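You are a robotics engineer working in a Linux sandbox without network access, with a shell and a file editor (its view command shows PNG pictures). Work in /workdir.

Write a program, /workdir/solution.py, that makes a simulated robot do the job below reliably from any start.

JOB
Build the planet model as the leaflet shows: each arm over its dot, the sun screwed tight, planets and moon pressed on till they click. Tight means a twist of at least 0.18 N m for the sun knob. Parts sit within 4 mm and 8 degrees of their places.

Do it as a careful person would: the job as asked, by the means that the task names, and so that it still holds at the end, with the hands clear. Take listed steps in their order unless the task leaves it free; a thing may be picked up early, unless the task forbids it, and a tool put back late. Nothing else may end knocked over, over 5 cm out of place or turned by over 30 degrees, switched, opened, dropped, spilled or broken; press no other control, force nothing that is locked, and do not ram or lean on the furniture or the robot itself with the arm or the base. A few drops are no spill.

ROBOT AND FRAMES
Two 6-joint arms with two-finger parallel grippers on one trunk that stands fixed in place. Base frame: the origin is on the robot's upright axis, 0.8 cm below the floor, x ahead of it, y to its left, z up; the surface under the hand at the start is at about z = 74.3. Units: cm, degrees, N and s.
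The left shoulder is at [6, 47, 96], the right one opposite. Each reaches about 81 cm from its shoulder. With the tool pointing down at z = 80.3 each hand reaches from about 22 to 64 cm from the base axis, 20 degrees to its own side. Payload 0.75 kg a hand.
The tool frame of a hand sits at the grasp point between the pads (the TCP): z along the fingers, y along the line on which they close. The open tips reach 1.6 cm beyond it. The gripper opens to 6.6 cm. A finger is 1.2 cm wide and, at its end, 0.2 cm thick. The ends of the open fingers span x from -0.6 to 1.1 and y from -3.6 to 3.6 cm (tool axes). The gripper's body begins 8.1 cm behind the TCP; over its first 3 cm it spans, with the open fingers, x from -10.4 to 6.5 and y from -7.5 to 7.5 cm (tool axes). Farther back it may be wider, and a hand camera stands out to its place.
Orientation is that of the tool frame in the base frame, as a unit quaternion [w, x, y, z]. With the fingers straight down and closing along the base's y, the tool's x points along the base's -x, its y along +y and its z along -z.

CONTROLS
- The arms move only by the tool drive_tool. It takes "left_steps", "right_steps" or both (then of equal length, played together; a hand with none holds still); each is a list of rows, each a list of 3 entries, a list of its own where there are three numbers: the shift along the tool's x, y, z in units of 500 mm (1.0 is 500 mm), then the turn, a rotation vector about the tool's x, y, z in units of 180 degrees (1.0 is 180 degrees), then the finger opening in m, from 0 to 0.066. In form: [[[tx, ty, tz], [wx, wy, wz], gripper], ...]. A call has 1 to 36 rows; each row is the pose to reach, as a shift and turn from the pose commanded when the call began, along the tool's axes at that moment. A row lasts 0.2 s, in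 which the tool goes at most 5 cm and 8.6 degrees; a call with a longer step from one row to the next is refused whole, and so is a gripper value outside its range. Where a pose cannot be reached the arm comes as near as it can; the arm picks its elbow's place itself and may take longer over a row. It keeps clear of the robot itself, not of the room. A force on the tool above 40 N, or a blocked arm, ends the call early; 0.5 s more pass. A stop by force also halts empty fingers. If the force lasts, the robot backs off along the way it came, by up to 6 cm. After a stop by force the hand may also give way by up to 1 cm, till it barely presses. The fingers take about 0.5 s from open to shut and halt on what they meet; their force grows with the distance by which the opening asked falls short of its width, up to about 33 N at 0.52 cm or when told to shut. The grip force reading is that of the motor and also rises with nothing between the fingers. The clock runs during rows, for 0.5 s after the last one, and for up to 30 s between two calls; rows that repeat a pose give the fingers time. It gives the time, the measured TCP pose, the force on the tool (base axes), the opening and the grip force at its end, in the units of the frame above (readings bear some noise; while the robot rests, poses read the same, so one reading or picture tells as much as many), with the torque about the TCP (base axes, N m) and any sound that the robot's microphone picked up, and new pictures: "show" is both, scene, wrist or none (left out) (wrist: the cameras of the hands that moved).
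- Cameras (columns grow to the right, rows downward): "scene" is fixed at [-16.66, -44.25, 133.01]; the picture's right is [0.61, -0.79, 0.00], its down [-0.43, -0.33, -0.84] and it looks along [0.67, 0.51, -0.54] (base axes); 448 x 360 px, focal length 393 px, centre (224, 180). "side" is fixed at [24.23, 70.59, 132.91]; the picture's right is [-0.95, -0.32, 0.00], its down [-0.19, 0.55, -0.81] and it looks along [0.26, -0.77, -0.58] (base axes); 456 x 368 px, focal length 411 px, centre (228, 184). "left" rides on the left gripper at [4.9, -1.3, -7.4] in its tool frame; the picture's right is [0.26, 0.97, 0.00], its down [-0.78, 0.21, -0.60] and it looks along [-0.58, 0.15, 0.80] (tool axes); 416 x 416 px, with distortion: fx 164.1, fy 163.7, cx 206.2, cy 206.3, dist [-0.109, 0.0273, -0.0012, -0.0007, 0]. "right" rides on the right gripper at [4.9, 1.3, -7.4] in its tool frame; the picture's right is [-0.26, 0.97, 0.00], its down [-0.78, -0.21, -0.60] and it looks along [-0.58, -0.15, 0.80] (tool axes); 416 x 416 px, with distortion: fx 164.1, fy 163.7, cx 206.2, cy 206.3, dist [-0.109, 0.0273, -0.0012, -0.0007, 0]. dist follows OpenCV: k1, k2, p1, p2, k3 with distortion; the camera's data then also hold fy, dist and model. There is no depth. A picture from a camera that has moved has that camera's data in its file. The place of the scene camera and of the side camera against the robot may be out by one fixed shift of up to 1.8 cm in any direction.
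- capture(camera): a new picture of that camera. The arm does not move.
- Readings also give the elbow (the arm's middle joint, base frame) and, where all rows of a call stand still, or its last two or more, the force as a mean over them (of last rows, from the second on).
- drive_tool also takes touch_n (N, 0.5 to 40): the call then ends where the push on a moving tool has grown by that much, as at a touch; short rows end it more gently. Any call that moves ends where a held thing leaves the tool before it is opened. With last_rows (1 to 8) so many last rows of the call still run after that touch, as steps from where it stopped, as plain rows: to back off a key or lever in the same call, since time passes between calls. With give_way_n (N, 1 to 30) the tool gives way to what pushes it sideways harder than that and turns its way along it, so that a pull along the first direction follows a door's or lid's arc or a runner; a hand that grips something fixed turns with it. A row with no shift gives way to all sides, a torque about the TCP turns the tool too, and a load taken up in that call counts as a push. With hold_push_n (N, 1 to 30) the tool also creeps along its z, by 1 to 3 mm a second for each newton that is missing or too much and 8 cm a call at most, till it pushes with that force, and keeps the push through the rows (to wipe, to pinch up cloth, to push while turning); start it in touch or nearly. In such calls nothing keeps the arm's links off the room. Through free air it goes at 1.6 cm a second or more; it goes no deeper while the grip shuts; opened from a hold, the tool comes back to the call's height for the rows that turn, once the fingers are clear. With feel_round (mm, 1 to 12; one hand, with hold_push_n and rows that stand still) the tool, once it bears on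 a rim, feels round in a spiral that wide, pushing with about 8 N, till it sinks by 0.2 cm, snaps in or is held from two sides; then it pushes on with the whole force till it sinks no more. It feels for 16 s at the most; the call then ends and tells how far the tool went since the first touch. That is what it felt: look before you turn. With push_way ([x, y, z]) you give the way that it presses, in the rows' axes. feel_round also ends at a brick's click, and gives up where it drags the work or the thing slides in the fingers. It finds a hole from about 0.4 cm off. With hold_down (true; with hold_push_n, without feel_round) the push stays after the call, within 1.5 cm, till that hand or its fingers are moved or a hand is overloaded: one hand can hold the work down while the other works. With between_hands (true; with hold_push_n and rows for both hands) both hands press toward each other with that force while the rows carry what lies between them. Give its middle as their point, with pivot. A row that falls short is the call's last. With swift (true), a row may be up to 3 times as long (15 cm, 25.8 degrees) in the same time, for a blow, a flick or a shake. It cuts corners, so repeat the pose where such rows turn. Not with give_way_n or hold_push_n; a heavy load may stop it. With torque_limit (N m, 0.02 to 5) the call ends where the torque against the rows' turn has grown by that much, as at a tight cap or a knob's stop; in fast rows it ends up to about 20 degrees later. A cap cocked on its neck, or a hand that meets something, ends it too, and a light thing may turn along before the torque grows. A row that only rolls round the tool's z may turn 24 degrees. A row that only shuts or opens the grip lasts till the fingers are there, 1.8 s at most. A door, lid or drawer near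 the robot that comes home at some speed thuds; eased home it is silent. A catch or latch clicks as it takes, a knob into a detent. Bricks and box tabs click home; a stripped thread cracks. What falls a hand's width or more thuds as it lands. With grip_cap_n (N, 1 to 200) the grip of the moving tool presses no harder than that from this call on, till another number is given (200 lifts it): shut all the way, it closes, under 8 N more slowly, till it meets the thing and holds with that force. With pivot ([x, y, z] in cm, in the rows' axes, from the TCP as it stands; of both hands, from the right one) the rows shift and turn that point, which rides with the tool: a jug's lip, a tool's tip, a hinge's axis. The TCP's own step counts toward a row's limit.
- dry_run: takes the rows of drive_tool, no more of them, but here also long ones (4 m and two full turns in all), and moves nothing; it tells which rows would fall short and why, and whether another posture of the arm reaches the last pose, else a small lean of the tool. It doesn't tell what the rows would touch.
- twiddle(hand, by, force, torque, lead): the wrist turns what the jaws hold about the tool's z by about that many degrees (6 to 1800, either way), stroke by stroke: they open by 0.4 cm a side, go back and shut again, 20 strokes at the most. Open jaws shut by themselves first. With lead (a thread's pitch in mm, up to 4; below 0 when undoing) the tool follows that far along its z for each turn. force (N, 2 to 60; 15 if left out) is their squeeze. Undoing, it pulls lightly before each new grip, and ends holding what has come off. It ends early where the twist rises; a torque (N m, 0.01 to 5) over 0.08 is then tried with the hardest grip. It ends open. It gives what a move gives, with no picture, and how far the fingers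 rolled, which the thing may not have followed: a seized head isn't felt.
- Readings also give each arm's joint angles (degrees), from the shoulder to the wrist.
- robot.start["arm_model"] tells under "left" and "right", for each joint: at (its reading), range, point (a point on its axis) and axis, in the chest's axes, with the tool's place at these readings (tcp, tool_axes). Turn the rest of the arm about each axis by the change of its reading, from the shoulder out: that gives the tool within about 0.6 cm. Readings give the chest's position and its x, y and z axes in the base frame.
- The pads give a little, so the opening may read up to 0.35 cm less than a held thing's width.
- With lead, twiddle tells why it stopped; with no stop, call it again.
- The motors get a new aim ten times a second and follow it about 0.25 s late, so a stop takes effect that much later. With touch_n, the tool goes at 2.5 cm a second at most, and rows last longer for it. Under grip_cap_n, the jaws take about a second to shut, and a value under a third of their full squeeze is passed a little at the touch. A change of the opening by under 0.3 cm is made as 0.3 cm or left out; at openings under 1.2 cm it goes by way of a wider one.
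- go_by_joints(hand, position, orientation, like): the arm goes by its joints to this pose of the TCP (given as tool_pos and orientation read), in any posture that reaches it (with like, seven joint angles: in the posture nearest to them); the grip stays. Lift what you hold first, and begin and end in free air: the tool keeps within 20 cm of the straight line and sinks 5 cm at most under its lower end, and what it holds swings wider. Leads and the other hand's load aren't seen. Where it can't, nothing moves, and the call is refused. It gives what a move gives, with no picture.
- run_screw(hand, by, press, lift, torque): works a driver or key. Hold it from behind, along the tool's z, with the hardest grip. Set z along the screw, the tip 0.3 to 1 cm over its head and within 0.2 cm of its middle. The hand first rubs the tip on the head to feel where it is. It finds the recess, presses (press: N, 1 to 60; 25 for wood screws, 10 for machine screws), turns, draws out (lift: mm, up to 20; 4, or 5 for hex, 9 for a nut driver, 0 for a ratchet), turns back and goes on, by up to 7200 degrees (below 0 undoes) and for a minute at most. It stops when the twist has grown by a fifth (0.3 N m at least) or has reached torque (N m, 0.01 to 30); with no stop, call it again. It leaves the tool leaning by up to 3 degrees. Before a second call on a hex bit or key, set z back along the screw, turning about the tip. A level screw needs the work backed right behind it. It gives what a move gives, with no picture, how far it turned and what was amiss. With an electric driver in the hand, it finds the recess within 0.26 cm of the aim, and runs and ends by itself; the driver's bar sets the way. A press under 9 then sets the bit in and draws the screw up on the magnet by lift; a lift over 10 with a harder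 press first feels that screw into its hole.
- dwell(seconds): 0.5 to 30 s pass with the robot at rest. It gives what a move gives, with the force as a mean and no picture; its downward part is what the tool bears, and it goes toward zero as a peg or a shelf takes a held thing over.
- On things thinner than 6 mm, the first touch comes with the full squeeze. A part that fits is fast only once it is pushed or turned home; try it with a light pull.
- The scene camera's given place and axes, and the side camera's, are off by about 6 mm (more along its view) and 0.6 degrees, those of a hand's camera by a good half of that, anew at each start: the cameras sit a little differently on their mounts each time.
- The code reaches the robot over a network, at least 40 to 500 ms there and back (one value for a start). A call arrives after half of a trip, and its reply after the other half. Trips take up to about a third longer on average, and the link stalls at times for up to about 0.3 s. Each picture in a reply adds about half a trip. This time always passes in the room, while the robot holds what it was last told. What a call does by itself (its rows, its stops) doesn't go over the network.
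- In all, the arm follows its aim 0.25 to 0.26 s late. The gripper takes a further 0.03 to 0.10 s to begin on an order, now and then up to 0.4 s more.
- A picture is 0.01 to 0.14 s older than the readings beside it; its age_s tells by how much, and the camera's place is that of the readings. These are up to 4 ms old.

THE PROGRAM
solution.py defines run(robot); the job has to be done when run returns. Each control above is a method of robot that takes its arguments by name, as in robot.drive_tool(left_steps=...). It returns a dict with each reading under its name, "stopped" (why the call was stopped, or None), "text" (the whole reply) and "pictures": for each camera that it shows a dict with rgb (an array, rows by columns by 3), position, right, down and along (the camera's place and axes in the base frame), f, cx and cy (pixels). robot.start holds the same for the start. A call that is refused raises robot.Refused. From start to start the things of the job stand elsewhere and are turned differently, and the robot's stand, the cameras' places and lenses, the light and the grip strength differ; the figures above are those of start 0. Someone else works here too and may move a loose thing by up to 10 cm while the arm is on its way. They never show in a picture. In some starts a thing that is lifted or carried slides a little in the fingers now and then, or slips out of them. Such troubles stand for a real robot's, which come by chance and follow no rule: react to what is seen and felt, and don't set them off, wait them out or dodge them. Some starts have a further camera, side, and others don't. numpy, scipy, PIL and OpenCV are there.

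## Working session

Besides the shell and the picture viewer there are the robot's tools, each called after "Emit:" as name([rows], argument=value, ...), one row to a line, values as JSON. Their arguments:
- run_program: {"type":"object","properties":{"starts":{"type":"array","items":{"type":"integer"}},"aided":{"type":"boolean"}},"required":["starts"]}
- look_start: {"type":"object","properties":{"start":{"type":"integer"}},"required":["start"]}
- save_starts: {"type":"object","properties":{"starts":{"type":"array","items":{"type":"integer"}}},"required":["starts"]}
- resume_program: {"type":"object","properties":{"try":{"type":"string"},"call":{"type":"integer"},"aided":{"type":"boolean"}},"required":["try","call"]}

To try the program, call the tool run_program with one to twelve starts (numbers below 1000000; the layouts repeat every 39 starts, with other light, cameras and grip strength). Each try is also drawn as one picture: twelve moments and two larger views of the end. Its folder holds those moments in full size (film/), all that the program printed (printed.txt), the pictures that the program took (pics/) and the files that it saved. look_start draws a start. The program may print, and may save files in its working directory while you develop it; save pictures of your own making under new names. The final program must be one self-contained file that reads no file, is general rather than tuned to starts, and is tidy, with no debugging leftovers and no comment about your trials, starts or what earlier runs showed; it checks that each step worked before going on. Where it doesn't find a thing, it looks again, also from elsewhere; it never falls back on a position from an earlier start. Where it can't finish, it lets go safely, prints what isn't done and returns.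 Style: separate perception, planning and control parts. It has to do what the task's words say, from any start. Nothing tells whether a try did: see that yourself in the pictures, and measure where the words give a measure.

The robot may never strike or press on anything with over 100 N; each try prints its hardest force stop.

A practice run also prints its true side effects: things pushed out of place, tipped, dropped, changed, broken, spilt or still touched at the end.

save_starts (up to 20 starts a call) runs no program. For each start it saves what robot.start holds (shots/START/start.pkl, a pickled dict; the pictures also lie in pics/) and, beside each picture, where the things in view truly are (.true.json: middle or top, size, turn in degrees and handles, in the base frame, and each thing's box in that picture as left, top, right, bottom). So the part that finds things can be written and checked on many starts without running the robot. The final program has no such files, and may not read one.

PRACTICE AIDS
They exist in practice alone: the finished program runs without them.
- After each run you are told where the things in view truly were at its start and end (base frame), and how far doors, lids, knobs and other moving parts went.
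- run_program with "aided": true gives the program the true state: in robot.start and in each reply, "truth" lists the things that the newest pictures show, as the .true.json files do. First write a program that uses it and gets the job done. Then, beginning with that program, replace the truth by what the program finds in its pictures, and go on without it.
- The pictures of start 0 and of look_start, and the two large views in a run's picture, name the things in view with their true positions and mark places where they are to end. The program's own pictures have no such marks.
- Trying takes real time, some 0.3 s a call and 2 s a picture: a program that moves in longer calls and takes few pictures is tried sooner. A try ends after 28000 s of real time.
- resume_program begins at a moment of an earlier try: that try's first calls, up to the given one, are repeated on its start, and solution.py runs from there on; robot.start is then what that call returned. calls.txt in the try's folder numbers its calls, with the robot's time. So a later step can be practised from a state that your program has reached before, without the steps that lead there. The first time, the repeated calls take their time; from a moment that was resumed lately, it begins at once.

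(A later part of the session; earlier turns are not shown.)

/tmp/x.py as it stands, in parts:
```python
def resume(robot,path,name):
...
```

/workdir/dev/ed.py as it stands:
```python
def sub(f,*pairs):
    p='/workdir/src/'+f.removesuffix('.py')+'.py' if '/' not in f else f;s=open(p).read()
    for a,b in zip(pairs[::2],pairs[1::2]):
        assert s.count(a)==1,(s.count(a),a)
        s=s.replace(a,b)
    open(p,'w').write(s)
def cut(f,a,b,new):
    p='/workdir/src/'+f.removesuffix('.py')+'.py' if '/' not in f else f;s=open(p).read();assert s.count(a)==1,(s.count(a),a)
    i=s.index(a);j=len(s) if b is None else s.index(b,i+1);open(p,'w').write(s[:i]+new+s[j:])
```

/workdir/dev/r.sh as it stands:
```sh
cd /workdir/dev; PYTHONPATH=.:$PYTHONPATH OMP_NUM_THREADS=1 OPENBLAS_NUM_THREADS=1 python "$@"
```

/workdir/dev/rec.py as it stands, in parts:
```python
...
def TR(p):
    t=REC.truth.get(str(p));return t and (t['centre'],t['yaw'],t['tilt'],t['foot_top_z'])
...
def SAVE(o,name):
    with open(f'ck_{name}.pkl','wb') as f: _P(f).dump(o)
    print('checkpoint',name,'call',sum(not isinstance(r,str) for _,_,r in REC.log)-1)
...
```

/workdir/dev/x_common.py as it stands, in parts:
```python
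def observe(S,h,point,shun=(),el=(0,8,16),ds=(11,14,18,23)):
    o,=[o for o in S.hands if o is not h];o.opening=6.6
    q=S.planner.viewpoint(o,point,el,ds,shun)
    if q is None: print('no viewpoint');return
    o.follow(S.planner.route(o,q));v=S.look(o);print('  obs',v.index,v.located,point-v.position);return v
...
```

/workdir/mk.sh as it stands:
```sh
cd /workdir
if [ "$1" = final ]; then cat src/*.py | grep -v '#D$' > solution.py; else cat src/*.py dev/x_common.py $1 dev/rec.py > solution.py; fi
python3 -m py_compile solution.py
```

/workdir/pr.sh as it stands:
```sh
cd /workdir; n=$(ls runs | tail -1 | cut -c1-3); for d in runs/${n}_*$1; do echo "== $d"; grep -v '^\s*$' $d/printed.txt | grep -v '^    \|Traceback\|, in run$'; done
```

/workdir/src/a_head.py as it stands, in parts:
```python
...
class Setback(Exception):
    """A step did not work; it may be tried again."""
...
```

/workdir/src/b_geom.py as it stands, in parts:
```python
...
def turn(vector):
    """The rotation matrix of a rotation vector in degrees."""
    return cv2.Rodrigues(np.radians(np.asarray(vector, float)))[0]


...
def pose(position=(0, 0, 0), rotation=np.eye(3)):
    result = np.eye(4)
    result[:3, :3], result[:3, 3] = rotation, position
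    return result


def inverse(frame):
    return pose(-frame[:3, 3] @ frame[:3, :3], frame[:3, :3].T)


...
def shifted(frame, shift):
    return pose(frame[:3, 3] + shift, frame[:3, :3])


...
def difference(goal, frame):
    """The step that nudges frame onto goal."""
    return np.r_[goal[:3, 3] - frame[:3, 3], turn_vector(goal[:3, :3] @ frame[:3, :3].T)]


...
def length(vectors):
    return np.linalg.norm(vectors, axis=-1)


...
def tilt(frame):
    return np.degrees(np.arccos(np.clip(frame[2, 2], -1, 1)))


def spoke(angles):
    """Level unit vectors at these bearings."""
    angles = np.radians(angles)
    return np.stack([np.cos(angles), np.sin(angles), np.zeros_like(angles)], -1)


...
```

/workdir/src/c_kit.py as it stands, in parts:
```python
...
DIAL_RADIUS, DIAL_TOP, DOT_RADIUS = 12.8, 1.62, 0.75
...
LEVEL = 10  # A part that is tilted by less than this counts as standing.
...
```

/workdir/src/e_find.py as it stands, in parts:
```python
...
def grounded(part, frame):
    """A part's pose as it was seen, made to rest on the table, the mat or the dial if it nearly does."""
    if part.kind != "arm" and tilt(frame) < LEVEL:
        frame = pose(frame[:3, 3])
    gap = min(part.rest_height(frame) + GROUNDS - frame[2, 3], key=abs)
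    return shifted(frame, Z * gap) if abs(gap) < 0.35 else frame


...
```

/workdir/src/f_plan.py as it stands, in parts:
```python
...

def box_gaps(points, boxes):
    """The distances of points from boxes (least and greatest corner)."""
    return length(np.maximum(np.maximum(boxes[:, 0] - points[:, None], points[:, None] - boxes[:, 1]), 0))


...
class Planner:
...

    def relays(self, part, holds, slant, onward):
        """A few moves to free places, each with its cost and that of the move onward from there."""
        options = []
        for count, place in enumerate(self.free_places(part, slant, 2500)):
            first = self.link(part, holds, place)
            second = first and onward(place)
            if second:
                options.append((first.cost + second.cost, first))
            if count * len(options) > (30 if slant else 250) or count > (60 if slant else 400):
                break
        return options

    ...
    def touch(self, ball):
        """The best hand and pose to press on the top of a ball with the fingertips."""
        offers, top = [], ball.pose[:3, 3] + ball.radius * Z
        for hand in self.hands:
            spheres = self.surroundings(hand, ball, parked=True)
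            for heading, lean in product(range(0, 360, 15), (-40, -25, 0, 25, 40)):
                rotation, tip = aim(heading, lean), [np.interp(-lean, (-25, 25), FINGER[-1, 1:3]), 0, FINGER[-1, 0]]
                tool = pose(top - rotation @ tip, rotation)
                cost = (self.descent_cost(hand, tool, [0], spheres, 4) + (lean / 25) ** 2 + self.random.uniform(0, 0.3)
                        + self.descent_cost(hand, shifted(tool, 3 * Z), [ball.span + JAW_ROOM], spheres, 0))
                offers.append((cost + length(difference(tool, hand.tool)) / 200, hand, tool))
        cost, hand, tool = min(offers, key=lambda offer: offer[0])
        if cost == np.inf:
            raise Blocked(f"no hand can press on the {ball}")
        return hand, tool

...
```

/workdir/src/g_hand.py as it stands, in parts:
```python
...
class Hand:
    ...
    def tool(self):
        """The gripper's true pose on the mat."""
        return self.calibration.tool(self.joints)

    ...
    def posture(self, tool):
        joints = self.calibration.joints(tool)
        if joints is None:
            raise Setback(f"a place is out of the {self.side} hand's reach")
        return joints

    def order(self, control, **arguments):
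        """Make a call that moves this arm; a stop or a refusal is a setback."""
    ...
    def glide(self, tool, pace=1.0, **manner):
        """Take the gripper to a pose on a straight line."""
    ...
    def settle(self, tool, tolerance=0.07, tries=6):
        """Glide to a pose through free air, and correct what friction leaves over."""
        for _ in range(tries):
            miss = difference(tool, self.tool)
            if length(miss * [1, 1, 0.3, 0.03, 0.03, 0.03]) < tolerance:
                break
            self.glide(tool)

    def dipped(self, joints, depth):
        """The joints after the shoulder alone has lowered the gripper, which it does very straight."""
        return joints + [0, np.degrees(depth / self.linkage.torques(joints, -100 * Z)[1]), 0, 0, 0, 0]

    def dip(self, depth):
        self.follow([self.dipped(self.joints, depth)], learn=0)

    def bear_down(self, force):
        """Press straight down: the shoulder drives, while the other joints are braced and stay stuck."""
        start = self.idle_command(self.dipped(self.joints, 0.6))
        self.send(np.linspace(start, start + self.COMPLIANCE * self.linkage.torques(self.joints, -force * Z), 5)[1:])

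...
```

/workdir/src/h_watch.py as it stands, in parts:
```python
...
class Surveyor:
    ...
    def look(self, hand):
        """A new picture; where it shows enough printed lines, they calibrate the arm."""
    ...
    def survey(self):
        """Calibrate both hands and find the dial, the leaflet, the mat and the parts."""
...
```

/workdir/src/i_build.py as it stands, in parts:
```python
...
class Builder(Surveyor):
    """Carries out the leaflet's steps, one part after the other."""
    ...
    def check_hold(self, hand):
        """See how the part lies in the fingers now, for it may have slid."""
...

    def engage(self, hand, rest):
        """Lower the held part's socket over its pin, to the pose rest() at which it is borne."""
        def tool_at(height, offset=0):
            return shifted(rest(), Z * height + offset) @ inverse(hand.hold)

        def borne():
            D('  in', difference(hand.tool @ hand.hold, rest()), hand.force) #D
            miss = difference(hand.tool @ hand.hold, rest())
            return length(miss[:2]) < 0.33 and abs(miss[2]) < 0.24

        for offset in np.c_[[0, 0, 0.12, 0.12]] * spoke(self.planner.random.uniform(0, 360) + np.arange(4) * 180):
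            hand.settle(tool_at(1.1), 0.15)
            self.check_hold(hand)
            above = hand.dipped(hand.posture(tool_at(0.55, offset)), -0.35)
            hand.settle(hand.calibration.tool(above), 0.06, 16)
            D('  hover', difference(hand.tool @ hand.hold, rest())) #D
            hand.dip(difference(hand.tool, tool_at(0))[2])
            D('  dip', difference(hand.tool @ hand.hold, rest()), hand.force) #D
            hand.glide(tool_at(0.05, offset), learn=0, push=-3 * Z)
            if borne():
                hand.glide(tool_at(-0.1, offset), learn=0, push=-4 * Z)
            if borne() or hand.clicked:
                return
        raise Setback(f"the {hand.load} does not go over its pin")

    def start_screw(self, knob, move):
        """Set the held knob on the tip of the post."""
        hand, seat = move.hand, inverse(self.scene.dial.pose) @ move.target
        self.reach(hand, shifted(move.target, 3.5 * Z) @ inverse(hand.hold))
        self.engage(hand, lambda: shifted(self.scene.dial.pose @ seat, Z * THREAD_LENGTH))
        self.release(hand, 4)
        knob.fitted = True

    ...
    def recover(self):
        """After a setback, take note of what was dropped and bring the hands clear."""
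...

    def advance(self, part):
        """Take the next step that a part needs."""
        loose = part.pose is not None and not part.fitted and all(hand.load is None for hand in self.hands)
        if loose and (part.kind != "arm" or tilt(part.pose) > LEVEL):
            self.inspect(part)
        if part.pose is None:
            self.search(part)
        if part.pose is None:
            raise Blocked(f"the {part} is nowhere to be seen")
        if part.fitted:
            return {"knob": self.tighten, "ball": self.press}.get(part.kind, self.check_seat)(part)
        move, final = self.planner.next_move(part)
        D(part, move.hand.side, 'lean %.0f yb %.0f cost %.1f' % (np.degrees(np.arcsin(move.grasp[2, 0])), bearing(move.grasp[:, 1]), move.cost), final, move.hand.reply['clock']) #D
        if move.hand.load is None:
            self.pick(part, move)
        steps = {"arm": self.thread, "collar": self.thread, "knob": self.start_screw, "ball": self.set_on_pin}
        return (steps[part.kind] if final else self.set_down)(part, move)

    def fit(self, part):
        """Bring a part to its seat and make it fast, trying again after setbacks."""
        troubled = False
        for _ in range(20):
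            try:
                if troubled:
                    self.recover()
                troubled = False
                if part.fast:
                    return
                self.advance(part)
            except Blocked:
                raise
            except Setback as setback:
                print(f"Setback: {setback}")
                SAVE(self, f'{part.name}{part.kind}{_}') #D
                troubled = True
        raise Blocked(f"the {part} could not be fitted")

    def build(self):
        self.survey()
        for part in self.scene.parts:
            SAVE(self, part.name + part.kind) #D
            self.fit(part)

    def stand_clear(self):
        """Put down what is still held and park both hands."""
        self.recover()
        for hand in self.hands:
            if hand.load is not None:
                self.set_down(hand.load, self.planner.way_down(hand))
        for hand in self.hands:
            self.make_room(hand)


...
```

```bash
cd /workdir/dev && cat > /tmp/e.py <<'E'
from ed import *
sub('e_find','if abs(gap) < 0.35 else frame','if abs(gap) < 0.45 else frame')
sub('f_plan','product(range(0, 360, 15), (-40, -25, 0, 25, 40))','product(range(0, 360, 15), (-56, -48, -40, -25, 0, 25, 40, 48, 56))',
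'''                options.append((first.cost + second.cost, first))
''','''                options.append((first.cost + second.cost + part.round * self.rolling_risk(place), first))
''',
'''    def relays(self''','''    def rolling_risk(self, place):
        """The cost of leaving a ball where it could roll off the dial or the mat."""
        margin = np.abs(self.scene.mat[:, :2] - place[:2, 3]).min()
        return 40 / (4 if length(place[:2, 3] - self.scene.dial.pose[:2, 3]) < DIAL_RADIUS else margin) ** 2

    def relays(self''')
sub('i_build','''    def advance(self, part):''','''    def advance(self, part, troubled):''',
'''(part.kind != "arm" or tilt(part.pose) > LEVEL):''','''(troubled or part.kind != "arm" or tilt(part.pose) > LEVEL):''',
'''        troubled = False
        for _ in range(20):
            try:
                if troubled:
                    self.recover()
                troubled = False
                if part.fast:
                    return
                self.advance(part)
            except Blocked:
                raise
            except Setback as setback:
                print(f"Setback: {setback}")
                SAVE(self, f'{part.name}{part.kind}{_}') #D
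                troubled = True
''','''        troubled, patience = False, 24
        while patience > 0:
            try:
                if troubled:
                    self.recover()
                if part.fast:
                    return
                self.advance(part, troubled)
                troubled, patience = False, patience - (not part.fast)
            except Setback as setback:
                print(f"Setback: {setback}")
                SAVE(self, f'{part.name}{part.kind}{24 - patience}') #D
                troubled, patience = True, patience - (7 if isinstance(setback, Blocked) else 1)
''')
E
cat ed.py; sh r.sh /tmp/e.py; cat x_r.py x_common.py rec.py; grep "checkpoint.*ball" ../runs/036_start13/printed.txt ../runs/036_start31/printed.txt
```

```text
def sub(f,*pairs):
    p='/workdir/src/'+f.removesuffix('.py')+'.py' if '/' not in f else f;s=open(p).read()
    for a,b in zip(pairs[::2],pairs[1::2]):
        assert s.count(a)==1,(s.count(a),a)
        s=s.replace(a,b)
    open(p,'w').write(s)
def cut(f,a,b,new):
    p='/workdir/src/'+f.removesuffix('.py')+'.py' if '/' not in f else f;s=open(p).read();assert s.count(a)==1,(s.count(a),a)
    i=s.index(a);j=len(s) if b is None else s.index(b,i+1);open(p,'w').write(s[:i]+new+s[j:])

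def resume(robot,path,name):
    S=LOAD(path);fresh={str(p):p for p in make_parts()}
    for p in S.scene.parts:
        for k,v in fresh[str(p)].__dict__.items():
            if k in('body','edges') or k not in p.__dict__: setattr(p,k,v)
    S.scene.dial.body=make_dial().body
    for h in S.hands: h.read(dict(h.reply,**robot.start))
    for p in S.scene.parts:
        if not p.fast: SAVE(S,p.name+p.kind);S.fit(p)
    return S

def observe(S,h,point,shun=(),el=(0,8,16),ds=(11,14,18,23)):
    o,=[o for o in S.hands if o is not h];o.opening=6.6
    q=S.planner.viewpoint(o,point,el,ds,shun)
    if q is None: print('no viewpoint');return
    o.follow(S.planner.route(o,q));v=S.look(o);print('  obs',v.index,v.located,point-v.position);return v
def extra(h): return {k:v for k,v in h.reply.items() if not k.startswith(('left','right','chest','text','clock','pictures','truth','stopped'))}
def hover(S,p,m):
    h=m.hand;S.reach(h,shifted(m.target,Z*3.5)@inverse(h.hold))
    for z in (1.5,1.4):
        S.check_hold(h);h.settle(shifted(m.target,Z*z)@inverse(h.hold),.05)
    p.pose=h.tool@h.hold;pt=p.pose[:3,3]-Z*p.foot
    v=observe(S,h,pt)
    if v: observe(S,h,pt,[unit(pt-v.position)])
    return m

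# ---- development recorder ----
import pickle as _pk, time as _time, traceback as _tb, sys as _sys
np.set_printoptions(precision=2, suppress=True, linewidth=170)
_VIEWS=[];D=print
class _Rec:
    def __init__(s, robot): s._r = robot; s.start = robot.start; s.Refused = robot.Refused; s.log = [('start', {}, robot.start)]; s.truth={}
    def __getattr__(s, name):
        if name.startswith('__'): raise AttributeError(name)
        def f(**k):
            try: r = getattr(s._r, name)(**k)
            except s.Refused as e: s.log.append((name, k, str(e))); raise
            if r.get('truth') and name=='capture':
                T=r['truth'];T=T.get('things',T) if isinstance(T,dict) else T
                for t in T: s.truth[t['name']]=t
            s.log.append((name, k, r)); return r
        return f
_look=Surveyor.look
def _look2(s,hand):
    v=_look(s,hand);v.index=len(_VIEWS)
    _VIEWS.append(dict({k:x for k,x in v.__dict__.items() if k!='tones'},rgb=v.rgb.astype(np.uint8),side=hand.side,mount=hand.mount,width=hand.width,hold=hand.hold,load=str(hand.load),call=len(REC.log)-1,
        poses={str(t):t.pose for t in s.scene.parts+[s.scene.dial,s.scene.leaflet]},truth=dict(REC.truth),by=_sys._getframe(1).f_code.co_name,base=hand.calibration.base()))
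    return v
Surveyor.look=_look2
def TR(p):
    t=REC.truth.get(str(p));return t and (t['centre'],t['yaw'],t['tilt'],t['foot_top_z'])
class _P(_pk.Pickler):
    def persistent_id(s,o):
        if o is REC: return 'REC'
        if isinstance(o,type) and globals().get(o.__name__) is o and o.__module__==__name__: return o.__name__
class _U(_pk.Unpickler):
    def persistent_load(s,k): return globals()[k]
def SAVE(o,name):
    with open(f'ck_{name}.pkl','wb') as f: _P(f).dump(o)
    print('checkpoint',name,'call',sum(not isinstance(r,str) for _,_,r in REC.log)-1)
def LOAD(path): return _U(open(path,'rb')).load()
_run = run
def run(robot):
    global REC
    REC = _Rec(robot); t = _time.time()
    try: _run(REC)
    except Exception: _tb.print_exc(file=_sys.stdout); print('CRASH')
    finally:
        _pk.dump(REC.log, open('log.pkl', 'wb')); _pk.dump(_VIEWS, open('views.pkl', 'wb')); print('real', round(_time.time() - t), 'cpu', round(_time.process_time()), 'views', len(_VIEWS)); print(' ' * 2600)
../runs/036_start13/printed.txt:checkpoint venusball call 686
../runs/036_start13/printed.txt:checkpoint mercuryball call 774
../runs/036_start13/printed.txt:checkpoint marsball call 834
../runs/036_start13/printed.txt:checkpoint marsball1 call 899
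../runs/036_start13/printed.txt:checkpoint moonball call 930
../runs/036_start13/printed.txt:checkpoint earthball call 976
../runs/036_start13/printed.txt:checkpoint saturnball call 1020
../runs/036_start13/printed.txt:checkpoint jupiterball call 1098
../runs/036_start13/printed.txt:checkpoint jupiterball0 call 1156
../runs/036_start31/printed.txt:checkpoint venusball call 654
../runs/036_start31/printed.txt:checkpoint mercuryball call 699
../runs/036_start31/printed.txt:checkpoint marsball call 804
../runs/036_start31/printed.txt:checkpoint moonball call 855
../runs/036_start31/printed.txt:checkpoint earthball call 926
../runs/036_start31/printed.txt:checkpoint saturnball call 963
```

```bash
cd /workdir && (cat dev/x_r.py; cat <<'E'
_N=[0]
def _engage(self,hand,rest):
    def tool_at(height, offset=0): return shifted(rest(), Z * height + offset) @ inverse(hand.hold)
    def at(): return difference(hand.tool @ hand.hold, rest())[:3]
    p=hand.load;o,=[o for o in self.hands if o is not hand]
    hand.settle(tool_at(1.1), 0.15);self.check_hold(hand)
    if TR(p)[2]>3 and not _N[0]: raise Setback('tilted')
    observe(self,hand,rest()[:3,3]-Z*p.foot,el=(-5,0,8))
    while _N[0]<36:
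        _N[0]+=1
        offset=np.r_[self.planner.random.uniform(-.2,.2,2),0]*min(1,_N[0]/6)
        above = hand.dipped(hand.posture(tool_at(0.55, offset)), -0.35)
        hand.settle(hand.calibration.tool(above), 0.1, 4);a=at()
        hand.dip(a[2]);b=at()
        hand.bear_down(2);c=at()
        hand.bear_down(5);d=at();v=self.look(o);t=TR(p)[2]
        hand.dip(d[2]-1.0);e=at()
        self.check_hold(hand)
        print('PECK',v.index,a,b,c,d,e,t,TR(p)[2])
        if TR(p)[2]>6: raise Setback('tilted')
    raise SystemError
Builder.engage=_engage
def run(robot): resume(robot,'/workdir/runs/036_start13/ck_jupiterball.pkl','')
E
) > /tmp/x.py; sh mk.sh /tmp/x.py
```

```text
(no output)
```

Emit:
resume_program(try="036_start13", call=1098, aided=true)

```text
start 13: the program ran to its end; ended at 2425 s after 551 calls; force stops 0; side effects: planets jupiter is still touched; picture: runs/037_start13/film.png
truly, at the start (base frame, cm): star dial middle [47.9, -1.6, 79.9], turned -96.0 degrees; saturn arm middle [42.8, 15.0, 78.4], turned -3.0 degrees; jupiter arm middle [32.3, -28.0, 77.7], turned -81.0 degrees; mars arm middle [37.8, 20.9, 77.3], turned -7.0 degrees; earth arm middle [42.2, -29.4, 76.3], turned -123.0 degrees; venus arm middle [52.4, 26.0, 76.0], turned -156.0 degrees; mercury arm middle [53.9, -32.9, 75.3], turned -64.0 degrees; spacer collar middle [60.9, 19.5, 74.2], turned 118.0 degrees; saturn ball middle [60.7, 25.2, 75.1], turned -96.0 degrees; jupiter ball middle [47.6, -20.1, 75.4], turned 28.0 degrees; mars ball middle [44.8, 31.8, 74.7], turned -107.0 degrees; earth ball middle [54.7, -17.8, 74.8], turned 11.0 degrees; moon ball middle [26.6, -20.6, 74.4], turned 79.0 degrees; venus ball middle [55.2, 14.9,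 74.8], turned 11.0 degrees; mercury ball middle [59.3, -27.5, 74.6], turned 29.0 degrees; sun knob middle [53.4, -23.9, 75.8], turned 13.0 degrees
truly, at the end (base frame, cm): star dial middle [48.0, -1.7, 79.9], turned -95.0 degrees; saturn arm middle [48.5, 3.6, 81.2], turned 85.0 degrees; jupiter arm middle [47.7, -6.3, 81.8], turned -94.0 degrees; mars arm middle [51.4, -0.1, 82.5], turned 26.0 degrees; earth arm middle [44.0, -3.7, 83.1], turned -154.0 degrees; venus arm middle [49.8, -3.0, 83.8], turned -34.0 degrees; mercury arm middle [46.8, -0.9, 84.4], turned 145.0 degrees; spacer collar middle [48.1, -1.7, 84.6], turned 73.0 degrees; saturn ball middle [49.1, 9.8, 87.1], turned -115.0 degrees; jupiter ball middle [47.3, -11.7, 88.6], turned 64.0 degrees; mars ball middle [55.6, 1.9, 86.6], turned -57.0 degrees; earth ball middle [41.9, -4.7, 86.8], turned -63.0 degrees; moon ball middle [39.2, -6.0, 86.4], turned 20.0 degrees; venus ball middle [52.3, -4.7, 86.7], turned 67.0 degrees; mercury ball middle [44.9, 0.4, 86.5], turned 73.0 degrees; sun knob middle [48.0, -1.7, 87.3], turned -30.0 degrees
```

```bash
cd /workdir && sh pr.sh | grep -v '^  hold\|^  fit' | cut -c1-170
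```

```text
== runs/037_start13
checkpoint jupiterball call 0
  inspect jupiter ball (array([-0.01,  0.02,  0.13, -0.  , -0.  ,  0.03]), np.float64(2.034113503706877), np.float64(0.0)) [0, 1, 2, 3] 4 ([47.5, -20.2, 75.4], 28.0, 0, [
  axis [-0.08 -0.16  0.98] tilt 10 ev 0.1/0.0
jupiter ball right lean 30 yb -90 cost 1.0 True 1762.4
  at [ 0.03 -0.01 -0.08  0.06 -0.07 -0.07] [ 1.8  0.  -1.6]
  closed 2.96 [ 0.04 -0.02 -0.03  0.05 -0.11  0.14]
  pin [-0.03  0.04  0.    0.    0.   -0.  ] merit 0.41 [8, 9]
Setback: tilted
checkpoint jupiterball0 call 37
jupiter ball right lean 30 yb -90 cost 0.3 False 1791.3
  put ([38.3, -17.4, 75.4], 15.0, 0, [73.6, 77.1])
  inspect jupiter ball (array([ 0.08,  0.04,  0.13, -0.  , -0.  , -0.  ]), np.float64(2.0298848191467274), np.float64(0.1391362169007201)) [14, 15, 16, 17] 4 ([38.3, -17.
  axis [ 0.02 -0.21  0.98] tilt 12 ev 0.1/0.0
jupiter ball right lean 30 yb -90 cost 0.9 True 1829.0
  at [-0.03 -0.02 -0.07 -0.01 -0.05  0.02] [-6.2 -3.7  4.4]
  closed 2.96 [-0.07 -0.04 -0.07 -0.08  0.05  0.07]
  pin [ 0.02  0.03  0.   -0.   -0.    0.4 ] merit 0.47 [22, 23]
  obs 25 True [17.99  1.77 -3.11]
PECK 26 [-0.01 -0.    0.8 ] [-0.13  0.03 -0.01] [-0.11  0.05 -0.02] [-0.09  0.06 -0.05] [-0.1   0.11  0.84] 1 2
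PECK 28 [-0.05  0.07  0.95] [-0.07 -0.    0.1 ] [-0.07  0.01  0.07] [-0.07  0.02  0.05] [-0.03  0.05  0.72] 1 1
PECK 30 [ 0.03 -0.03  0.8 ] [-0.08  0.07  0.37] [-0.15  0.04  0.05] [-0.13  0.06  0.02] [-0.07  0.06  0.94] 2 3
PECK 32 [-0.01 -0.01  0.94] [ 0.04 -0.06  0.51] [ 0.08 -0.04  0.51] [ 0.1  -0.03  0.5 ] [0.05 0.   0.81] 3 3
PECK 34 [ 0.08 -0.03  0.83] [ 0.05 -0.03  0.48] [-0.02 -0.02  0.48] [-0.01 -0.01  0.47] [-0.06  0.    0.81] 4 4
PECK 36 [-0.07 -0.    1.09] [-0.03 -0.01  0.48] [0.   0.01 0.48] [0.   0.02 0.48] [0.04 0.06 0.97] 5 5
PECK 38 [-0.26 -0.18  0.92] [-0.27 -0.19  0.46] [-0.27 -0.14  0.46] [-0.25 -0.12  0.46] [-0.23 -0.11  0.96] 5 5
PECK 40 [0.06 0.25 0.95] [0.06 0.24 0.43] [0.15 0.26 0.45] [0.14 0.25 0.44] [0.2  0.33 1.12] 6 6
PECK 42 [-0.07  0.04  0.9 ] [-0.1   0.05  0.47] [-0.14  0.05  0.48] [-0.12  0.06  0.47] [0.05 0.11 1.12] 7 7
Setback: tilted
checkpoint jupiterball2 call 156
jupiter ball right lean 30 yb -90 cost 0.3 False 1923.2
Setback: no free way for the left hand
checkpoint jupiterball3 call 160
jupiter ball right lean 30 yb -90 cost 0.4 False 1923.2
Setback: no free way for the left hand
checkpoint jupiterball4 call 160
jupiter ball right lean 30 yb -90 cost 0.3 False 1923.2
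Setback: no free way for the left hand
checkpoint jupiterball5 call 160
jupiter ball right lean 30 yb -90 cost 0.3 False 1923.2
Setback: no free way for the left hand
checkpoint jupiterball6 call 160
jupiter ball right lean 30 yb -90 cost 0.4 False 1923.2
Setback: no free way for the left hand
checkpoint jupiterball7 call 160
jupiter ball right lean 30 yb -90 cost 0.3 False 1923.2
Setback: no free way for the left hand
checkpoint jupiterball8 call 160
jupiter ball right lean 30 yb -90 cost 0.4 False 1923.2
Setback: no free way for the left hand
checkpoint jupiterball9 call 160
jupiter ball right lean 30 yb -90 cost 0.3 False 1923.2
Setback: no free way for the left hand
checkpoint jupiterball10 call 160
jupiter ball right lean 30 yb -90 cost 0.3 False 1923.2
  put ([36.0, -16.0, 75.4], 18.0, 0, [73.6, 77.1])
  inspect jupiter ball (array([ 0.32, -0.11,  0.13,  0.  , -0.  ,  0.08]), np.float64(2.0292525611850407), np.float64(0.2676455907798649)) [47, 48, 49, 50] 4 ([36.0, -16.
  axis [ 0.18 -0.11  0.98] tilt 12 ev 0.7/0.0
jupiter ball right lean 30 yb -90 cost 0.9 True 1993.8
  at [-0.03 -0.02 -0.13 -0.04  0.05 -0.07] [-2.3 -1.2  4.1]
  closed 2.98 [ 0.03 -0.01 -0.15 -0.04 -0.11 -0.13]
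  pin [-0.08  0.05  0.    0.    0.   -1.2 ] merit 0.41 [55, 56]
Setback: no free way for the left hand
checkpoint jupiterball12 call 205
jupiter ball right lean 30 yb -90 cost 0.4 False 2028.4
  put ([42.4, -17.6, 75.4], -11.0, 0, [73.6, 77.1])
  inspect jupiter ball (array([-0.  , -0.  ,  0.15, -0.  , -0.  , -0.05]), np.float64(2.04661545736285), np.float64(0.41885532769235967)) [61, 62, 63, 64] 4 ([42.4, -17.6
  axis [-0.14  0.09  0.99] tilt 10 ev 0.4/0.0
jupiter ball right lean 30 yb -90 cost 0.9 True 2067.1
  at [ 0.   -0.   -0.05 -0.15  0.09 -0.14] [-7.5 -2.9  5. ]
  closed 2.98 [ 0.02 -0.02 -0.07 -0.21  0.04 -0.08]
  pin [-0.02  0.05  0.   -0.    0.   -0.  ] merit 0.45 [69, 70]
Setback: no free way for the left hand
checkpoint jupiterball14 call 252
jupiter ball right lean 30 yb -90 cost 0.3 False 2107.1
  put ([43.5, -18.4, 75.4], 10.0, 0, [73.6, 77.1])
  inspect jupiter ball (array([ 0.07,  0.01,  0.14,  0.  , -0.  , -0.03]), np.float64(2.0417296352373833), np.float64(0.4010524121396598)) [75, 76, 77, 78] 4 ([43.5, -18.
  axis [-0.2   0.09  0.98] tilt 12 ev 0.7/0.0
jupiter ball right lean 30 yb -90 cost 0.9 True 2143.1
  at [ 0.02 -0.05  0.06 -0.   -0.3   0.02] [ 8.9  3.9 -6. ]
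  closed 3.0 [ 0.07 -0.06  0.05 -0.01 -0.4  -0.05]
  pin [ 0.01  0.03  0.    0.   -0.    0.4 ] merit 0.43 [83, 84]
Setback: no free way for the left hand
checkpoint jupiterball16 call 299
jupiter ball right lean 30 yb -90 cost 0.4 False 2183.2
  put ([34.7, -20.9, 75.4], 20.0, 0, [73.6, 77.1])
  inspect jupiter ball (array([ 0.04, -0.01,  0.14,  0.  , -0.  ,  0.01]), np.float64(2.036665024944916), np.float64(0.1261444024545702)) [89, 90, 91, 92] 4 ([34.7, -20.9
  axis [ 0.19 -0.07  0.98] tilt 11 ev 0.3/0.0
jupiter ball right lean 30 yb -90 cost 0.9 True 2217.3
  at [-0.01 -0.01 -0.03 -0.01  0.   -0.12] [ 1.2  1.8 -0.4]
  closed 2.98 [-0.01 -0.02 -0.03 -0.02  0.01 -0.13]
  pin [-0.06 -0.    0.    0.   -0.   -0.  ] merit 0.59 [97, 98]
  obs 100 True [ 13.52 -18.7    1.73]
PECK 101 [-0.1   0.18  0.99] [-0.16  0.14  0.55] [-0.17  0.09  0.56] [-0.16  0.09  0.54] [-0.2   0.05  0.79] 0 0
PECK 103 [ 0.13 -0.03  0.93] [ 0.18 -0.02  0.51] [ 0.18 -0.02  0.51] [ 0.19 -0.03  0.51] [ 0.18 -0.03  0.78] 0 0
PECK 105 [-0.18  0.19  0.87] [-0.23  0.18  0.53] [-0.23  0.2   0.54] [-0.21  0.2   0.52] [-0.25  0.12  0.67] 1 1
PECK 107 [-0.07  0.28  0.91] [-0.16  0.28  0.49] [-0.16  0.28  0.5 ] [-0.14  0.26  0.49] [-0.12  0.25  0.91] 1 1
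PECK 109 [0.06 0.01 0.93] [-0.02 -0.12  0.49] [-0.02 -0.11  0.49] [-0.   -0.11  0.49] [-0.02 -0.11  0.79] 1 1
PECK 111 [-0.04  0.13  0.98] [-0.05  0.12  0.49] [-0.05  0.09  0.48] [-0.01  0.04  0.07] [0.04 0.16 0.97] 2 1
PECK 113 [ 0.17 -0.21  0.81] [ 0.16 -0.24  0.5 ] [ 0.15 -0.26  0.5 ] [ 0.17 -0.25  0.49] [ 0.11 -0.14  1.02] 2 1
PECK 115 [-0.16  0.11  0.86] [-0.17  0.12  0.47] [-0.18  0.08  0.48] [-0.16  0.08  0.47] [-0.18  0.19  1.  ] 2 1
PECK 117 [ 0.06 -0.03  0.91] [ 0.06 -0.07  0.51] [ 0.05 -0.07  0.51] [ 0.07 -0.08  0.5 ] [ 0.02 -0.15  0.66] 2 2
PECK 119 [-0.06 -0.16  0.9 ] [-0.11 -0.15  0.5 ] [-0.13 -0.17  0.5 ] [-0.11 -0.16  0.49] [-0.08 -0.17  0.88] 2 2
PECK 121 [ 0.06 -0.08  0.88] [ 0.09 -0.11  0.51] [ 0.05 -0.16  0.52] [ 0.07 -0.14  0.52] [ 0.07 -0.13  0.96] 2 2
PECK 123 [0.08 0.14 0.9 ] [0.07 0.12 0.13] [0.07 0.12 0.13] [0.09 0.16 0.09] [0.11 0.21 0.73] 2 1
PECK 125 [0.1  0.17 0.71] [0.15 0.25 0.54] [0.13 0.23 0.54] [0.15 0.25 0.54] [0.16 0.27 0.92] 2 1
PECK 127 [-0.1  -0.22  0.89] [-0.14 -0.24  0.59] [-0.14 -0.22  0.59] [-0.11 -0.18  0.6 ] [-0.15 -0.2   0.64] 3 3
PECK 129 [0.03 0.01 0.9 ] [ 0.   -0.04  0.57] [0.02 0.   0.56] [0.05 0.11 0.3 ] [0.08 0.17 0.92] 2 2
PECK 131 [ 0.18 -0.04  0.85] [ 0.2  -0.07  0.59] [0.22 0.03 0.56] [0.24 0.02 0.55] [ 0.21 -0.03  0.75] 2 2
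PECK 133 [-0.21  0.02  0.79] [-0.22 -0.02  0.5 ] [-0.23 -0.01  0.51] [-0.21 -0.01  0.5 ] [-0.23 -0.08  0.86] 3 3
PECK 135 [0.08 0.09 0.82] [0.06 0.06 0.1 ] [0.07 0.06 0.03] [ 0.08  0.11 -0.  ] [0.13 0.18 0.79] 3 2
PECK 137 [-0.19  0.1   0.88] [-0.26 -0.02  0.49] [-0.25 -0.    0.49] [-0.24  0.    0.49] [-0.22  0.06  1.08] 3 2
PECK 139 [0.13 0.24 0.8 ] [0.22 0.28 0.5 ] [0.23 0.28 0.5 ] [0.23 0.27 0.5 ] [0.18 0.23 0.81] 3 2
PECK 141 [-0.17 -0.2   0.84] [-0.23 -0.26  0.52] [-0.23 -0.26  0.52] [-0.22 -0.26  0.52] [-0.24 -0.29  0.78] 3 3
PECK 143 [ 0.24 -0.11  0.86] [ 0.2  -0.15  0.49] [ 0.17 -0.24  0.5 ] [ 0.19 -0.2   0.49] [ 0.15 -0.21  0.72] 3 3
PECK 145 [-0.06  0.14  0.89] [-0.07  0.06  0.49] [-0.09  0.02  0.5 ] [-0.07  0.05  0.49] [-0.09 -0.01  0.82] 3 3
PECK 147 [ 0.24 -0.05  0.97] [ 0.19 -0.12  0.49] [ 0.16 -0.17  0.49] [ 0.19 -0.16  0.48] [ 0.24 -0.16  0.95] 3 3
PECK 149 [0.15 0.24 0.86] [0.05 0.1  0.  ] [0.06 0.11 0.  ] [ 0.08  0.12 -0.03] [0.11 0.17 0.8 ] 3 2
PECK 151 [-0.08  0.03  0.88] [-0.17 -0.16  0.43] [-0.16 -0.19  0.44] [-0.14 -0.17  0.43] [-0.17 -0.22  0.81] 3 3
PECK 153 [0.08 0.07 0.8 ] [ 0.09 -0.02  0.42] [ 0.09 -0.04  0.42] [ 0.13 -0.05  0.42] [ 0.19 -0.    0.99] 3 3
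  File "solution.py", line 2057, in resume
  File "solution.py", line 2000, in fit
  File "solution.py", line 1989, in advance
  File "solution.py", line 1927, in set_on_pin
  File "solution.py", line 2079, in _engage
SystemError
CRASH
real 1105 cpu 119 views 155
```

```bash
cd /workdir && grep -n -B26 -A3 "does not go over" runs/036_start13/printed.txt | grep -v "  in " | cut -c1-170; grep -B3 -m1 "Setback: tilted" runs/037_start13/printed.txt; grep -B2 -m3 "PECK" runs/037_start13/printed.txt
```

```text
338-  fit 240 True [-0.  0.  0. -0.  0.  0.]
339-  fit 241 True [-0. -0.  0.  0.  0.  0.]
340-  at [ 0.02 -0.05 -0.05 -0.08 -0.24  0.27] [ 8.5  3.5 -2.6]
341-  closed 2.92 [-0.01 -0.12 -0.04 -0.24 -0.16  0.47]
342-  hold 242 True [ 0.05 -0.07  0.   -0.   -0.   -0.  ] 2.9 ([47.6, -20.3, 81.6], 25.0, 5, [79.7, 83.5])
343-  pin [-0.01  0.05  0.    0.   -0.   -0.  ] merit 0.55 [243, 244]
344-  hold 245 True [-0.   -0.02  0.    0.    0.    0.  ] 2.9 ([47.3, -11.8, 88.6], -4.0, 4, [86.7, 90.5])
345-  hover [ 0.06  0.09  0.91  0.26 -0.23 -0.15]
346-  dip [-0.03 -0.01  0.33 -0.25  0.35 -0.12] [-11.2  -8.4   5.1]
349-  hold 246 True [ 0. -0.  0.  0.  0.  0.] 2.9 ([47.0, -11.7, 88.8], -3.0, 4, [86.9, 90.7])
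350-  hover [-0.01  0.02  0.9   0.22 -0.22  0.08]
351-  dip [-0.07 -0.07  0.35 -0.2   0.2   0.23] [-7.  -4.8  4.5]
354-  hold 247 True [-0. -0.  0.  0.  0.  0.] 2.9 ([47.1, -11.8, 88.7], -3.0, 6, [86.7, 90.7])
355-  hover [-0.02 -0.09  0.92  0.13 -0.28 -0.11]
356-  dip [-0.1  -0.12  0.36 -0.24  0.3  -0.01] [-8.9 -6.8  5. ]
359-  hold 248 True [ 0. -0.  0.  0.  0.  0.] 2.9 ([47.1, -11.7, 88.8], -3.0, 9, [86.7, 90.8])
360-  hover [ 0.09  0.08  0.81  0.1  -0.04 -0.05]
361-  dip [ 0.07  0.07  0.32 -0.    0.48 -0.27] [-7.9 -4.8  4.3]
364:Setback: the jupiter ball does not go over its pin
365-checkpoint jupiterball0 call 1156
366-jupiter ball right lean 30 yb -90 cost 0.3 False 1807.2
367-  hold 249 True [-0.01 -0.01  0.01 -0.    0.    0.  ] 2.92 ([30.6, -21.2, 80.7], 52.0, 15, [78.4, 82.9])
  hold 7 True [ 0.01 -0.02  0.   -0.    0.   -0.  ] 2.92 ([47.6, -20.3, 81.4], 26.0, 3, [79.5, 83.2])
  pin [-0.03  0.04  0.    0.    0.   -0.  ] merit 0.41 [8, 9]
  hold 10 True [-0. -0.  0.  0. -0.  0.] 2.92 ([47.1, -11.7, 88.5], -2.0, 4, [86.6, 90.4])
Setback: tilted
  obs 25 True [17.99  1.77 -3.11]
  hold 27 True [ 0.01 -0.06  0.   -0.    0.   -0.  ] 2.92 ([47.1, -11.6, 88.5], -16.0, 2, [86.6, 90.3])
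PECK 26 [-0.01 -0.    0.8 ] [-0.13  0.03 -0.01] [-0.11  0.05 -0.02] [-0.09  0.06 -0.05] [-0.1   0.11  0.84] 1 2
  hold 29 True [-0.01 -0.01  0.   -0.   -0.    0.  ] 2.92 ([47.1, -11.7, 88.2], -16.0, 1, [86.4, 90.0])
PECK 28 [-0.05  0.07  0.95] [-0.07 -0.    0.1 ] [-0.07  0.01  0.07] [-0.07  0.02  0.05] [-0.03  0.05  0.72] 1 1
  hold 31 True [ 0.01 -0.    0.   -0.   -0.    0.  ] 2.92 ([47.1, -11.6, 88.5], -16.0, 3, [86.6, 90.3])
PECK 30 [ 0.03 -0.03  0.8 ] [-0.08  0.07  0.37] [-0.15  0.04  0.05] [-0.13  0.06  0.02] [-0.07  0.06  0.94] 2 3
```

```bash
cd /workdir/dev && grep -h -A12 "^sun knob" ../runs/036_*/printed.txt | grep "dip\|  in" | cut -c1-30 | paste - - - | head -14; cat > /tmp/e.py <<'E'
from ed import *
cut('i_build','    def engage(self','    def start_screw','''    def engage(self, hand, rest):
        """Feel for the pin with light touches, till the held part sinks over it to the pose rest()."""
        def tool_at(offset):
            return shifted(rest(), offset) @ inverse(hand.hold)

        def miss():
            return difference(hand.tool @ hand.hold, rest())[:3]

        touches = []
        hand.settle(tool_at(1.1 * Z), 0.15)
        for _ in range(10):
            self.check_hold(hand)
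            above = hand.dipped(hand.posture(tool_at(np.r_[next_probe(touches), 0.55])), -0.35)
            hand.settle(hand.calibration.tool(above), 0.07, 8)
            _a = miss() #D
            hand.dip(miss()[2])
            _b = miss() #D
            hand.bear_down(3)
            touches.append(miss()[:2])
            _c = miss() #D
            if -0.4 < miss()[2] < 0.4:
                hand.glide(tool_at(np.r_[touches[-1] / 2, -0.05]), learn=0, push=-4 * Z)
            D('  peck', len(touches), _a, _b, _c, miss()) #D
            if hand.clicked or (length(miss()[:2]) < 0.33 and -0.35 < miss()[2] < 0.24):
                return
            hand.dip(miss()[2] - 1.1)
        raise Setback(f"the {hand.load} does not go over its pin")

''')
sub('f_plan','''def box_gaps(points''','''def next_probe(touches):
    """The offset at which a hole is likeliest to be found, after these touches have missed it."""
    spots = np.array(list(product(np.linspace(-0.3, 0.3, 21), repeat=2)))
    odds = (1 + (length(spots) / 0.14) ** 2) ** -2.5
    for touch in touches:
        odds *= 1 - 0.9 * np.exp(-(length(spots - touch) / 0.09) ** 2)
    return spots[(np.exp(-(cdist(spots, spots) / 0.09) ** 2) @ odds).argmax()]


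def box_gaps(points''')
cut('i_build','    def fit(self','    def stand_clear','''    def fit(self, part):
        """Bring a part to its seat and make it fast, trying again after setbacks."""
        troubled, blocks = False, 0
        for _ in range(24):
            try:
                if troubled:
                    self.recover()
                if part.fast or blocks > 2:
                    return
                self.advance(part, troubled)
                troubled = False
            except Setback as setback:
                print(f"Setback: {setback}")
                SAVE(self, f'{part.name}{part.kind}{_}') #D
                troubled, blocks = True, blocks + isinstance(setback, Blocked)

    def build(self):
        """Fit the parts in their order. Only a ball can be left out without barring the rest."""
        self.survey()
        for part in self.scene.parts:
            SAVE(self, part.name + part.kind) #D
            self.fit(part)
            if not part.fast:
                if part.kind != "ball":
                    return
                self.stand_clear()

''')
E
sh r.sh /tmp/e.py; cat > x_t.py <<'E'
_sop=Builder.set_on_pin
def _sop2(self,ball,move):
    h=move.hand
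    if not getattr(ball,'faked',0) and np.random.default_rng().uniform()<.5:
        ball.faked=1;h.hold=h.hold@pose(rotation=turn(5*spoke(np.random.default_rng().uniform(0,360))));print('FAKE TILT')
    _sop(self,ball,move)
Builder.set_on_pin=_sop2
E
cat > /tmp/a.py <<'E'
from lib import *
t=[]
for k in range(10): t.append(next_probe(t));print(t[-1])
E
sh r.sh /tmp/a.py; cd ..; (cat dev/x_r.py dev/x_t.py; echo "def run(robot): resume(robot,'/workdir/runs/036_start31/ck_saturnball.pkl','')") > /tmp/x.py; sh mk.sh /tmp/x.py
```

```text
  dip [-0.01  0.05  0.18 -0.07	  in [-0.02  0.03  0.07  0.04 	  in [-0.    0.03  0.06  0.06 
  dip [-0.03 -0.06  0.18  0.04	  in [-0.03 -0.05  0.03 -0.29 	  in [-0.03 -0.05  0.03 -0.25 
  dip [-0.02  0.04  0.1   0.24	  in [-0.02  0.02  0.01  0.23 	  in [-0.02  0.02  0.   -0.06 
  dip [-0.02 -0.02  0.13 -0.39	  in [ 0.01 -0.01  0.03 -0.32 	  in [ 0.01 -0.01  0.02 -0.28 
  dip [-0.08 -0.03  0.25 -0.04	  in [-0.03  0.01 -0.02  0.03 	  in [-0.03  0.01 -0.03 -0.03 
  dip [ 0.   -0.05  0.1  -0.42	  in [ 0.03 -0.04  0.09 -0.07 	  in [ 0.03 -0.04  0.09  0.14 
  dip [ 0.01 -0.03  0.14 -0.1 	  in [-0.02 -0.04 -0.02  0.08 	  in [-0.02 -0.04 -0.02  0.12 
  dip [-0.02  0.03  0.22 -0.15	  in [ 0.01  0.02 -0.03  0.1  	  in [ 0.    0.02 -0.03  0.01 
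  dip [-0.03 -0.07  0.43 -0.2 	  in [ 0.04  0.06 -0.09 -0.1  	  in [ 0.05  0.08 -0.1  -0.06 
  dip [-0.09 -0.02  0.52 -0.44	  in [-0.    0.04 -0.02  0.22 	  in [-0.01  0.04 -0.01  0.51 
  dip [-0.02  0.04  0.09  0.05	  in [-0.03  0.07 -0.05  0.23 	  in [-0.04  0.06 -0.05  0.17 
[0. 0.]
[0. 0.]
[-0.03  0.06]
[ 0.03 -0.09]
[0.12 0.03]
[-0.12 -0.03]
[0.03 0.15]
[-0.06 -0.12]
[ 0.12 -0.09]
[-0.12  0.09]
```

Emit:
resume_program(try="036_start31", call=963, aided=true)

```text
start 31: the program ran to its end; ended at 1716 s after 126 calls; force stops 0; side effects: none; picture: runs/038_start31/film.png
truly, at the start (base frame, cm): star dial middle [50.6, 1.9, 81.0], turned 179.0 degrees; saturn arm middle [33.3, 28.4, 79.5], turned -94.0 degrees; jupiter arm middle [29.8, -26.0, 78.8], turned -108.0 degrees; mars arm middle [40.3, 26.0, 78.4], turned -92.0 degrees; earth arm middle [38.7, -22.8, 77.7], turned -92.0 degrees; venus arm middle [46.3, 25.9, 77.1], turned -92.0 degrees; mercury arm middle [53.5, -16.8, 76.4], turned -129.0 degrees; spacer collar middle [51.9, 33.9, 75.3], turned -151.0 degrees; saturn ball middle [60.7, 33.1, 76.2], turned -165.0 degrees; jupiter ball middle [49.9, -31.4, 76.5], turned -11.0 degrees; mars ball middle [59.4, 20.6, 75.8], turned -92.0 degrees; earth ball middle [42.9, -15.9, 75.9], turned -14.0 degrees; moon ball middle [33.9, -6.6, 75.5], turned 143.0 degrees; venus ball middle [32.1, 4.2, 75.9], turned -89.0 degrees; mercury ball middle [59.0, -25.8, 75.7], turned 136.0 degrees; sun knob middle [57.7, -30.6, 76.9], turned -88.0 degrees
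truly, at the end (base frame, cm): star dial middle [49.9, 1.7, 81.0], turned 180.0 degrees; saturn arm middle [55.3, 1.7, 82.3], turned 0.0 degrees; jupiter arm middle [45.3, 1.7, 82.9], turned -179.0 degrees; mars arm middle [51.8, -1.6, 83.6], turned -61.0 degrees; earth arm middle [47.8, 5.7, 84.2], turned 119.0 degrees; venus arm middle [48.8, -0.1, 84.9], turned -121.0 degrees; mercury arm middle [50.7, 3.0, 85.5], turned 59.0 degrees; spacer collar middle [49.9, 1.8, 85.7], turned 130.0 degrees; saturn ball middle [61.5, 1.7, 88.2], turned -148.0 degrees; jupiter ball middle [39.9, 1.6, 88.4], turned 65.0 degrees; mars ball middle [54.0, -5.6, 87.7], turned -150.0 degrees; earth ball middle [46.6, 7.7, 87.9], turned 49.0 degrees; moon ball middle [45.2, 10.3, 87.5], turned 167.0 degrees; venus ball middle [47.3, -2.7, 87.8], turned -88.0 degrees; mercury ball middle [51.9, 5.0, 87.6], turned 161.0 degrees; sun knob middle [49.9, 1.7, 88.4], turned 179.0 degrees
```

```bash
cd /workdir && sh pr.sh | grep -v '^  fit' | cut -c1-150
```

```text
== runs/038_start31
checkpoint saturnball call 0
  inspect saturn ball (array([-0.03, -0.04,  0.14,  0.01, -0.05,  0.03]), np.float64(1.7416787243623144), np.float64(0.05234413620088905)) [0, 1, 2, 3
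  axis [-0.05 -0.06  1.  ] tilt 4 ev 59.7/58.9
saturn ball left lean -45 yb -90 cost 5.2 True 1567.6
  at [ 0.03  0.04  0.01  0.28 -0.15 -0.23] [-0.7  0.5 -5. ]
  closed 4.2 [ 0.09  0.02  0.08  0.2  -0.33 -0.22]
  hold 7 True [ 0.04  0.01  0.02  0.05  0.13 -0.01] 4.2 ([60.7, 33.2, 81.9], -165.0, 1, [80.4, 83.4])
FAKE TILT
  pin [-0.03  0.05  0.    0.   -0.    0.35] merit 0.76 [8, 9]
  hold 10 True [-0.01  0.01 -0.06 -0.12 -0.18 -0.01] 4.2 ([61.4, 1.8, 89.3], -148.0, 5, [87.6, 91.1])
  peck 1 [ 0.05 -0.06  0.97] [ 0.05 -0.    0.29] [0.05 0.01 0.29] [ 0.11 -0.04  0.2 ]
  push 3 [-0.06 -0.01  0.34  0.09  0.15 -0.22] [ 7.1 -5.   3.6] 0.0
  push 13 [ 0.   -0.1   0.21  0.34  0.33 -0.39] [-6.   4.1 15.4] 0.0
  push 3 [-0.02 -0.13  0.37 -0.18  0.33 -0.11] [ 2.4 -1.4  5.1] 0.0
  !! snap None
  push 17 [-0.16 -0.16  0.12  0.14  0.86 -0.52] [-11.6   7.9  19.6] 0.0
checkpoint jupiterball call 66
  inspect jupiter ball (array([ 0.01, -0.02,  0.1 ,  0.  , -0.  ,  0.36]), np.float64(1.9988009950339898), np.float64(0.0)) [12, 13, 14, 15] 4 ([49.9,
  axis [-0.1   0.2   0.97] tilt 13 ev 0.8/0.0
jupiter ball right lean 30 yb -90 cost 0.9 True 1661.2
  at [ 0.04  0.01  0.07  0.12 -0.25 -0.13] [-4.8 -2.8  4.1]
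  closed 2.97 [ 0.04 -0.02  0.05  0.12 -0.22 -0.18]
  hold 19 True [ 0.01 -0.01  0.   -0.   -0.    0.  ] 2.97 ([49.9, -31.4, 82.4], -11.0, 0, [80.6, 84.2])
  pin [ 0.01 -0.16  0.   -0.   -0.    0.8 ] merit 0.51 [20, 21]
  hold 22 True [ 0.03 -0.    0.   -0.   -0.    0.  ] 2.97 ([40.0, 1.5, 89.5], 66.0, 0, [87.7, 91.2])
  peck 1 [0.   0.07 0.88] [0.04 0.01 0.1 ] [0.03 0.03 0.09] [0.08 0.03 0.04]
  push 3 [ 0.06  0.14  0.37 -0.45 -0.07  0.21] [0.8 0.8 4.1] 0.0
  !! snap None
  push 13 [ 0.07  0.12  0.18 -0.74 -0.03  0.12] [ 0.2 -0.3 15. ] 0.0
real 220 cpu 10 views 24
```

```bash
cd /workdir && sh mk.sh dev/x_t.py && cat > dg.sh <<'E'
sh /workdir/pr.sh $1 | grep -v '^  [^!]\|checkpoint\|True\|^real\|snap\|torque grew\|FAKE' | cut -c1-130 | uniq -c
E
df -h /workdir | tail -1; du -sh runs
```

```text
/dev/vda        252G   17G   65G  20% /
14G	runs
```

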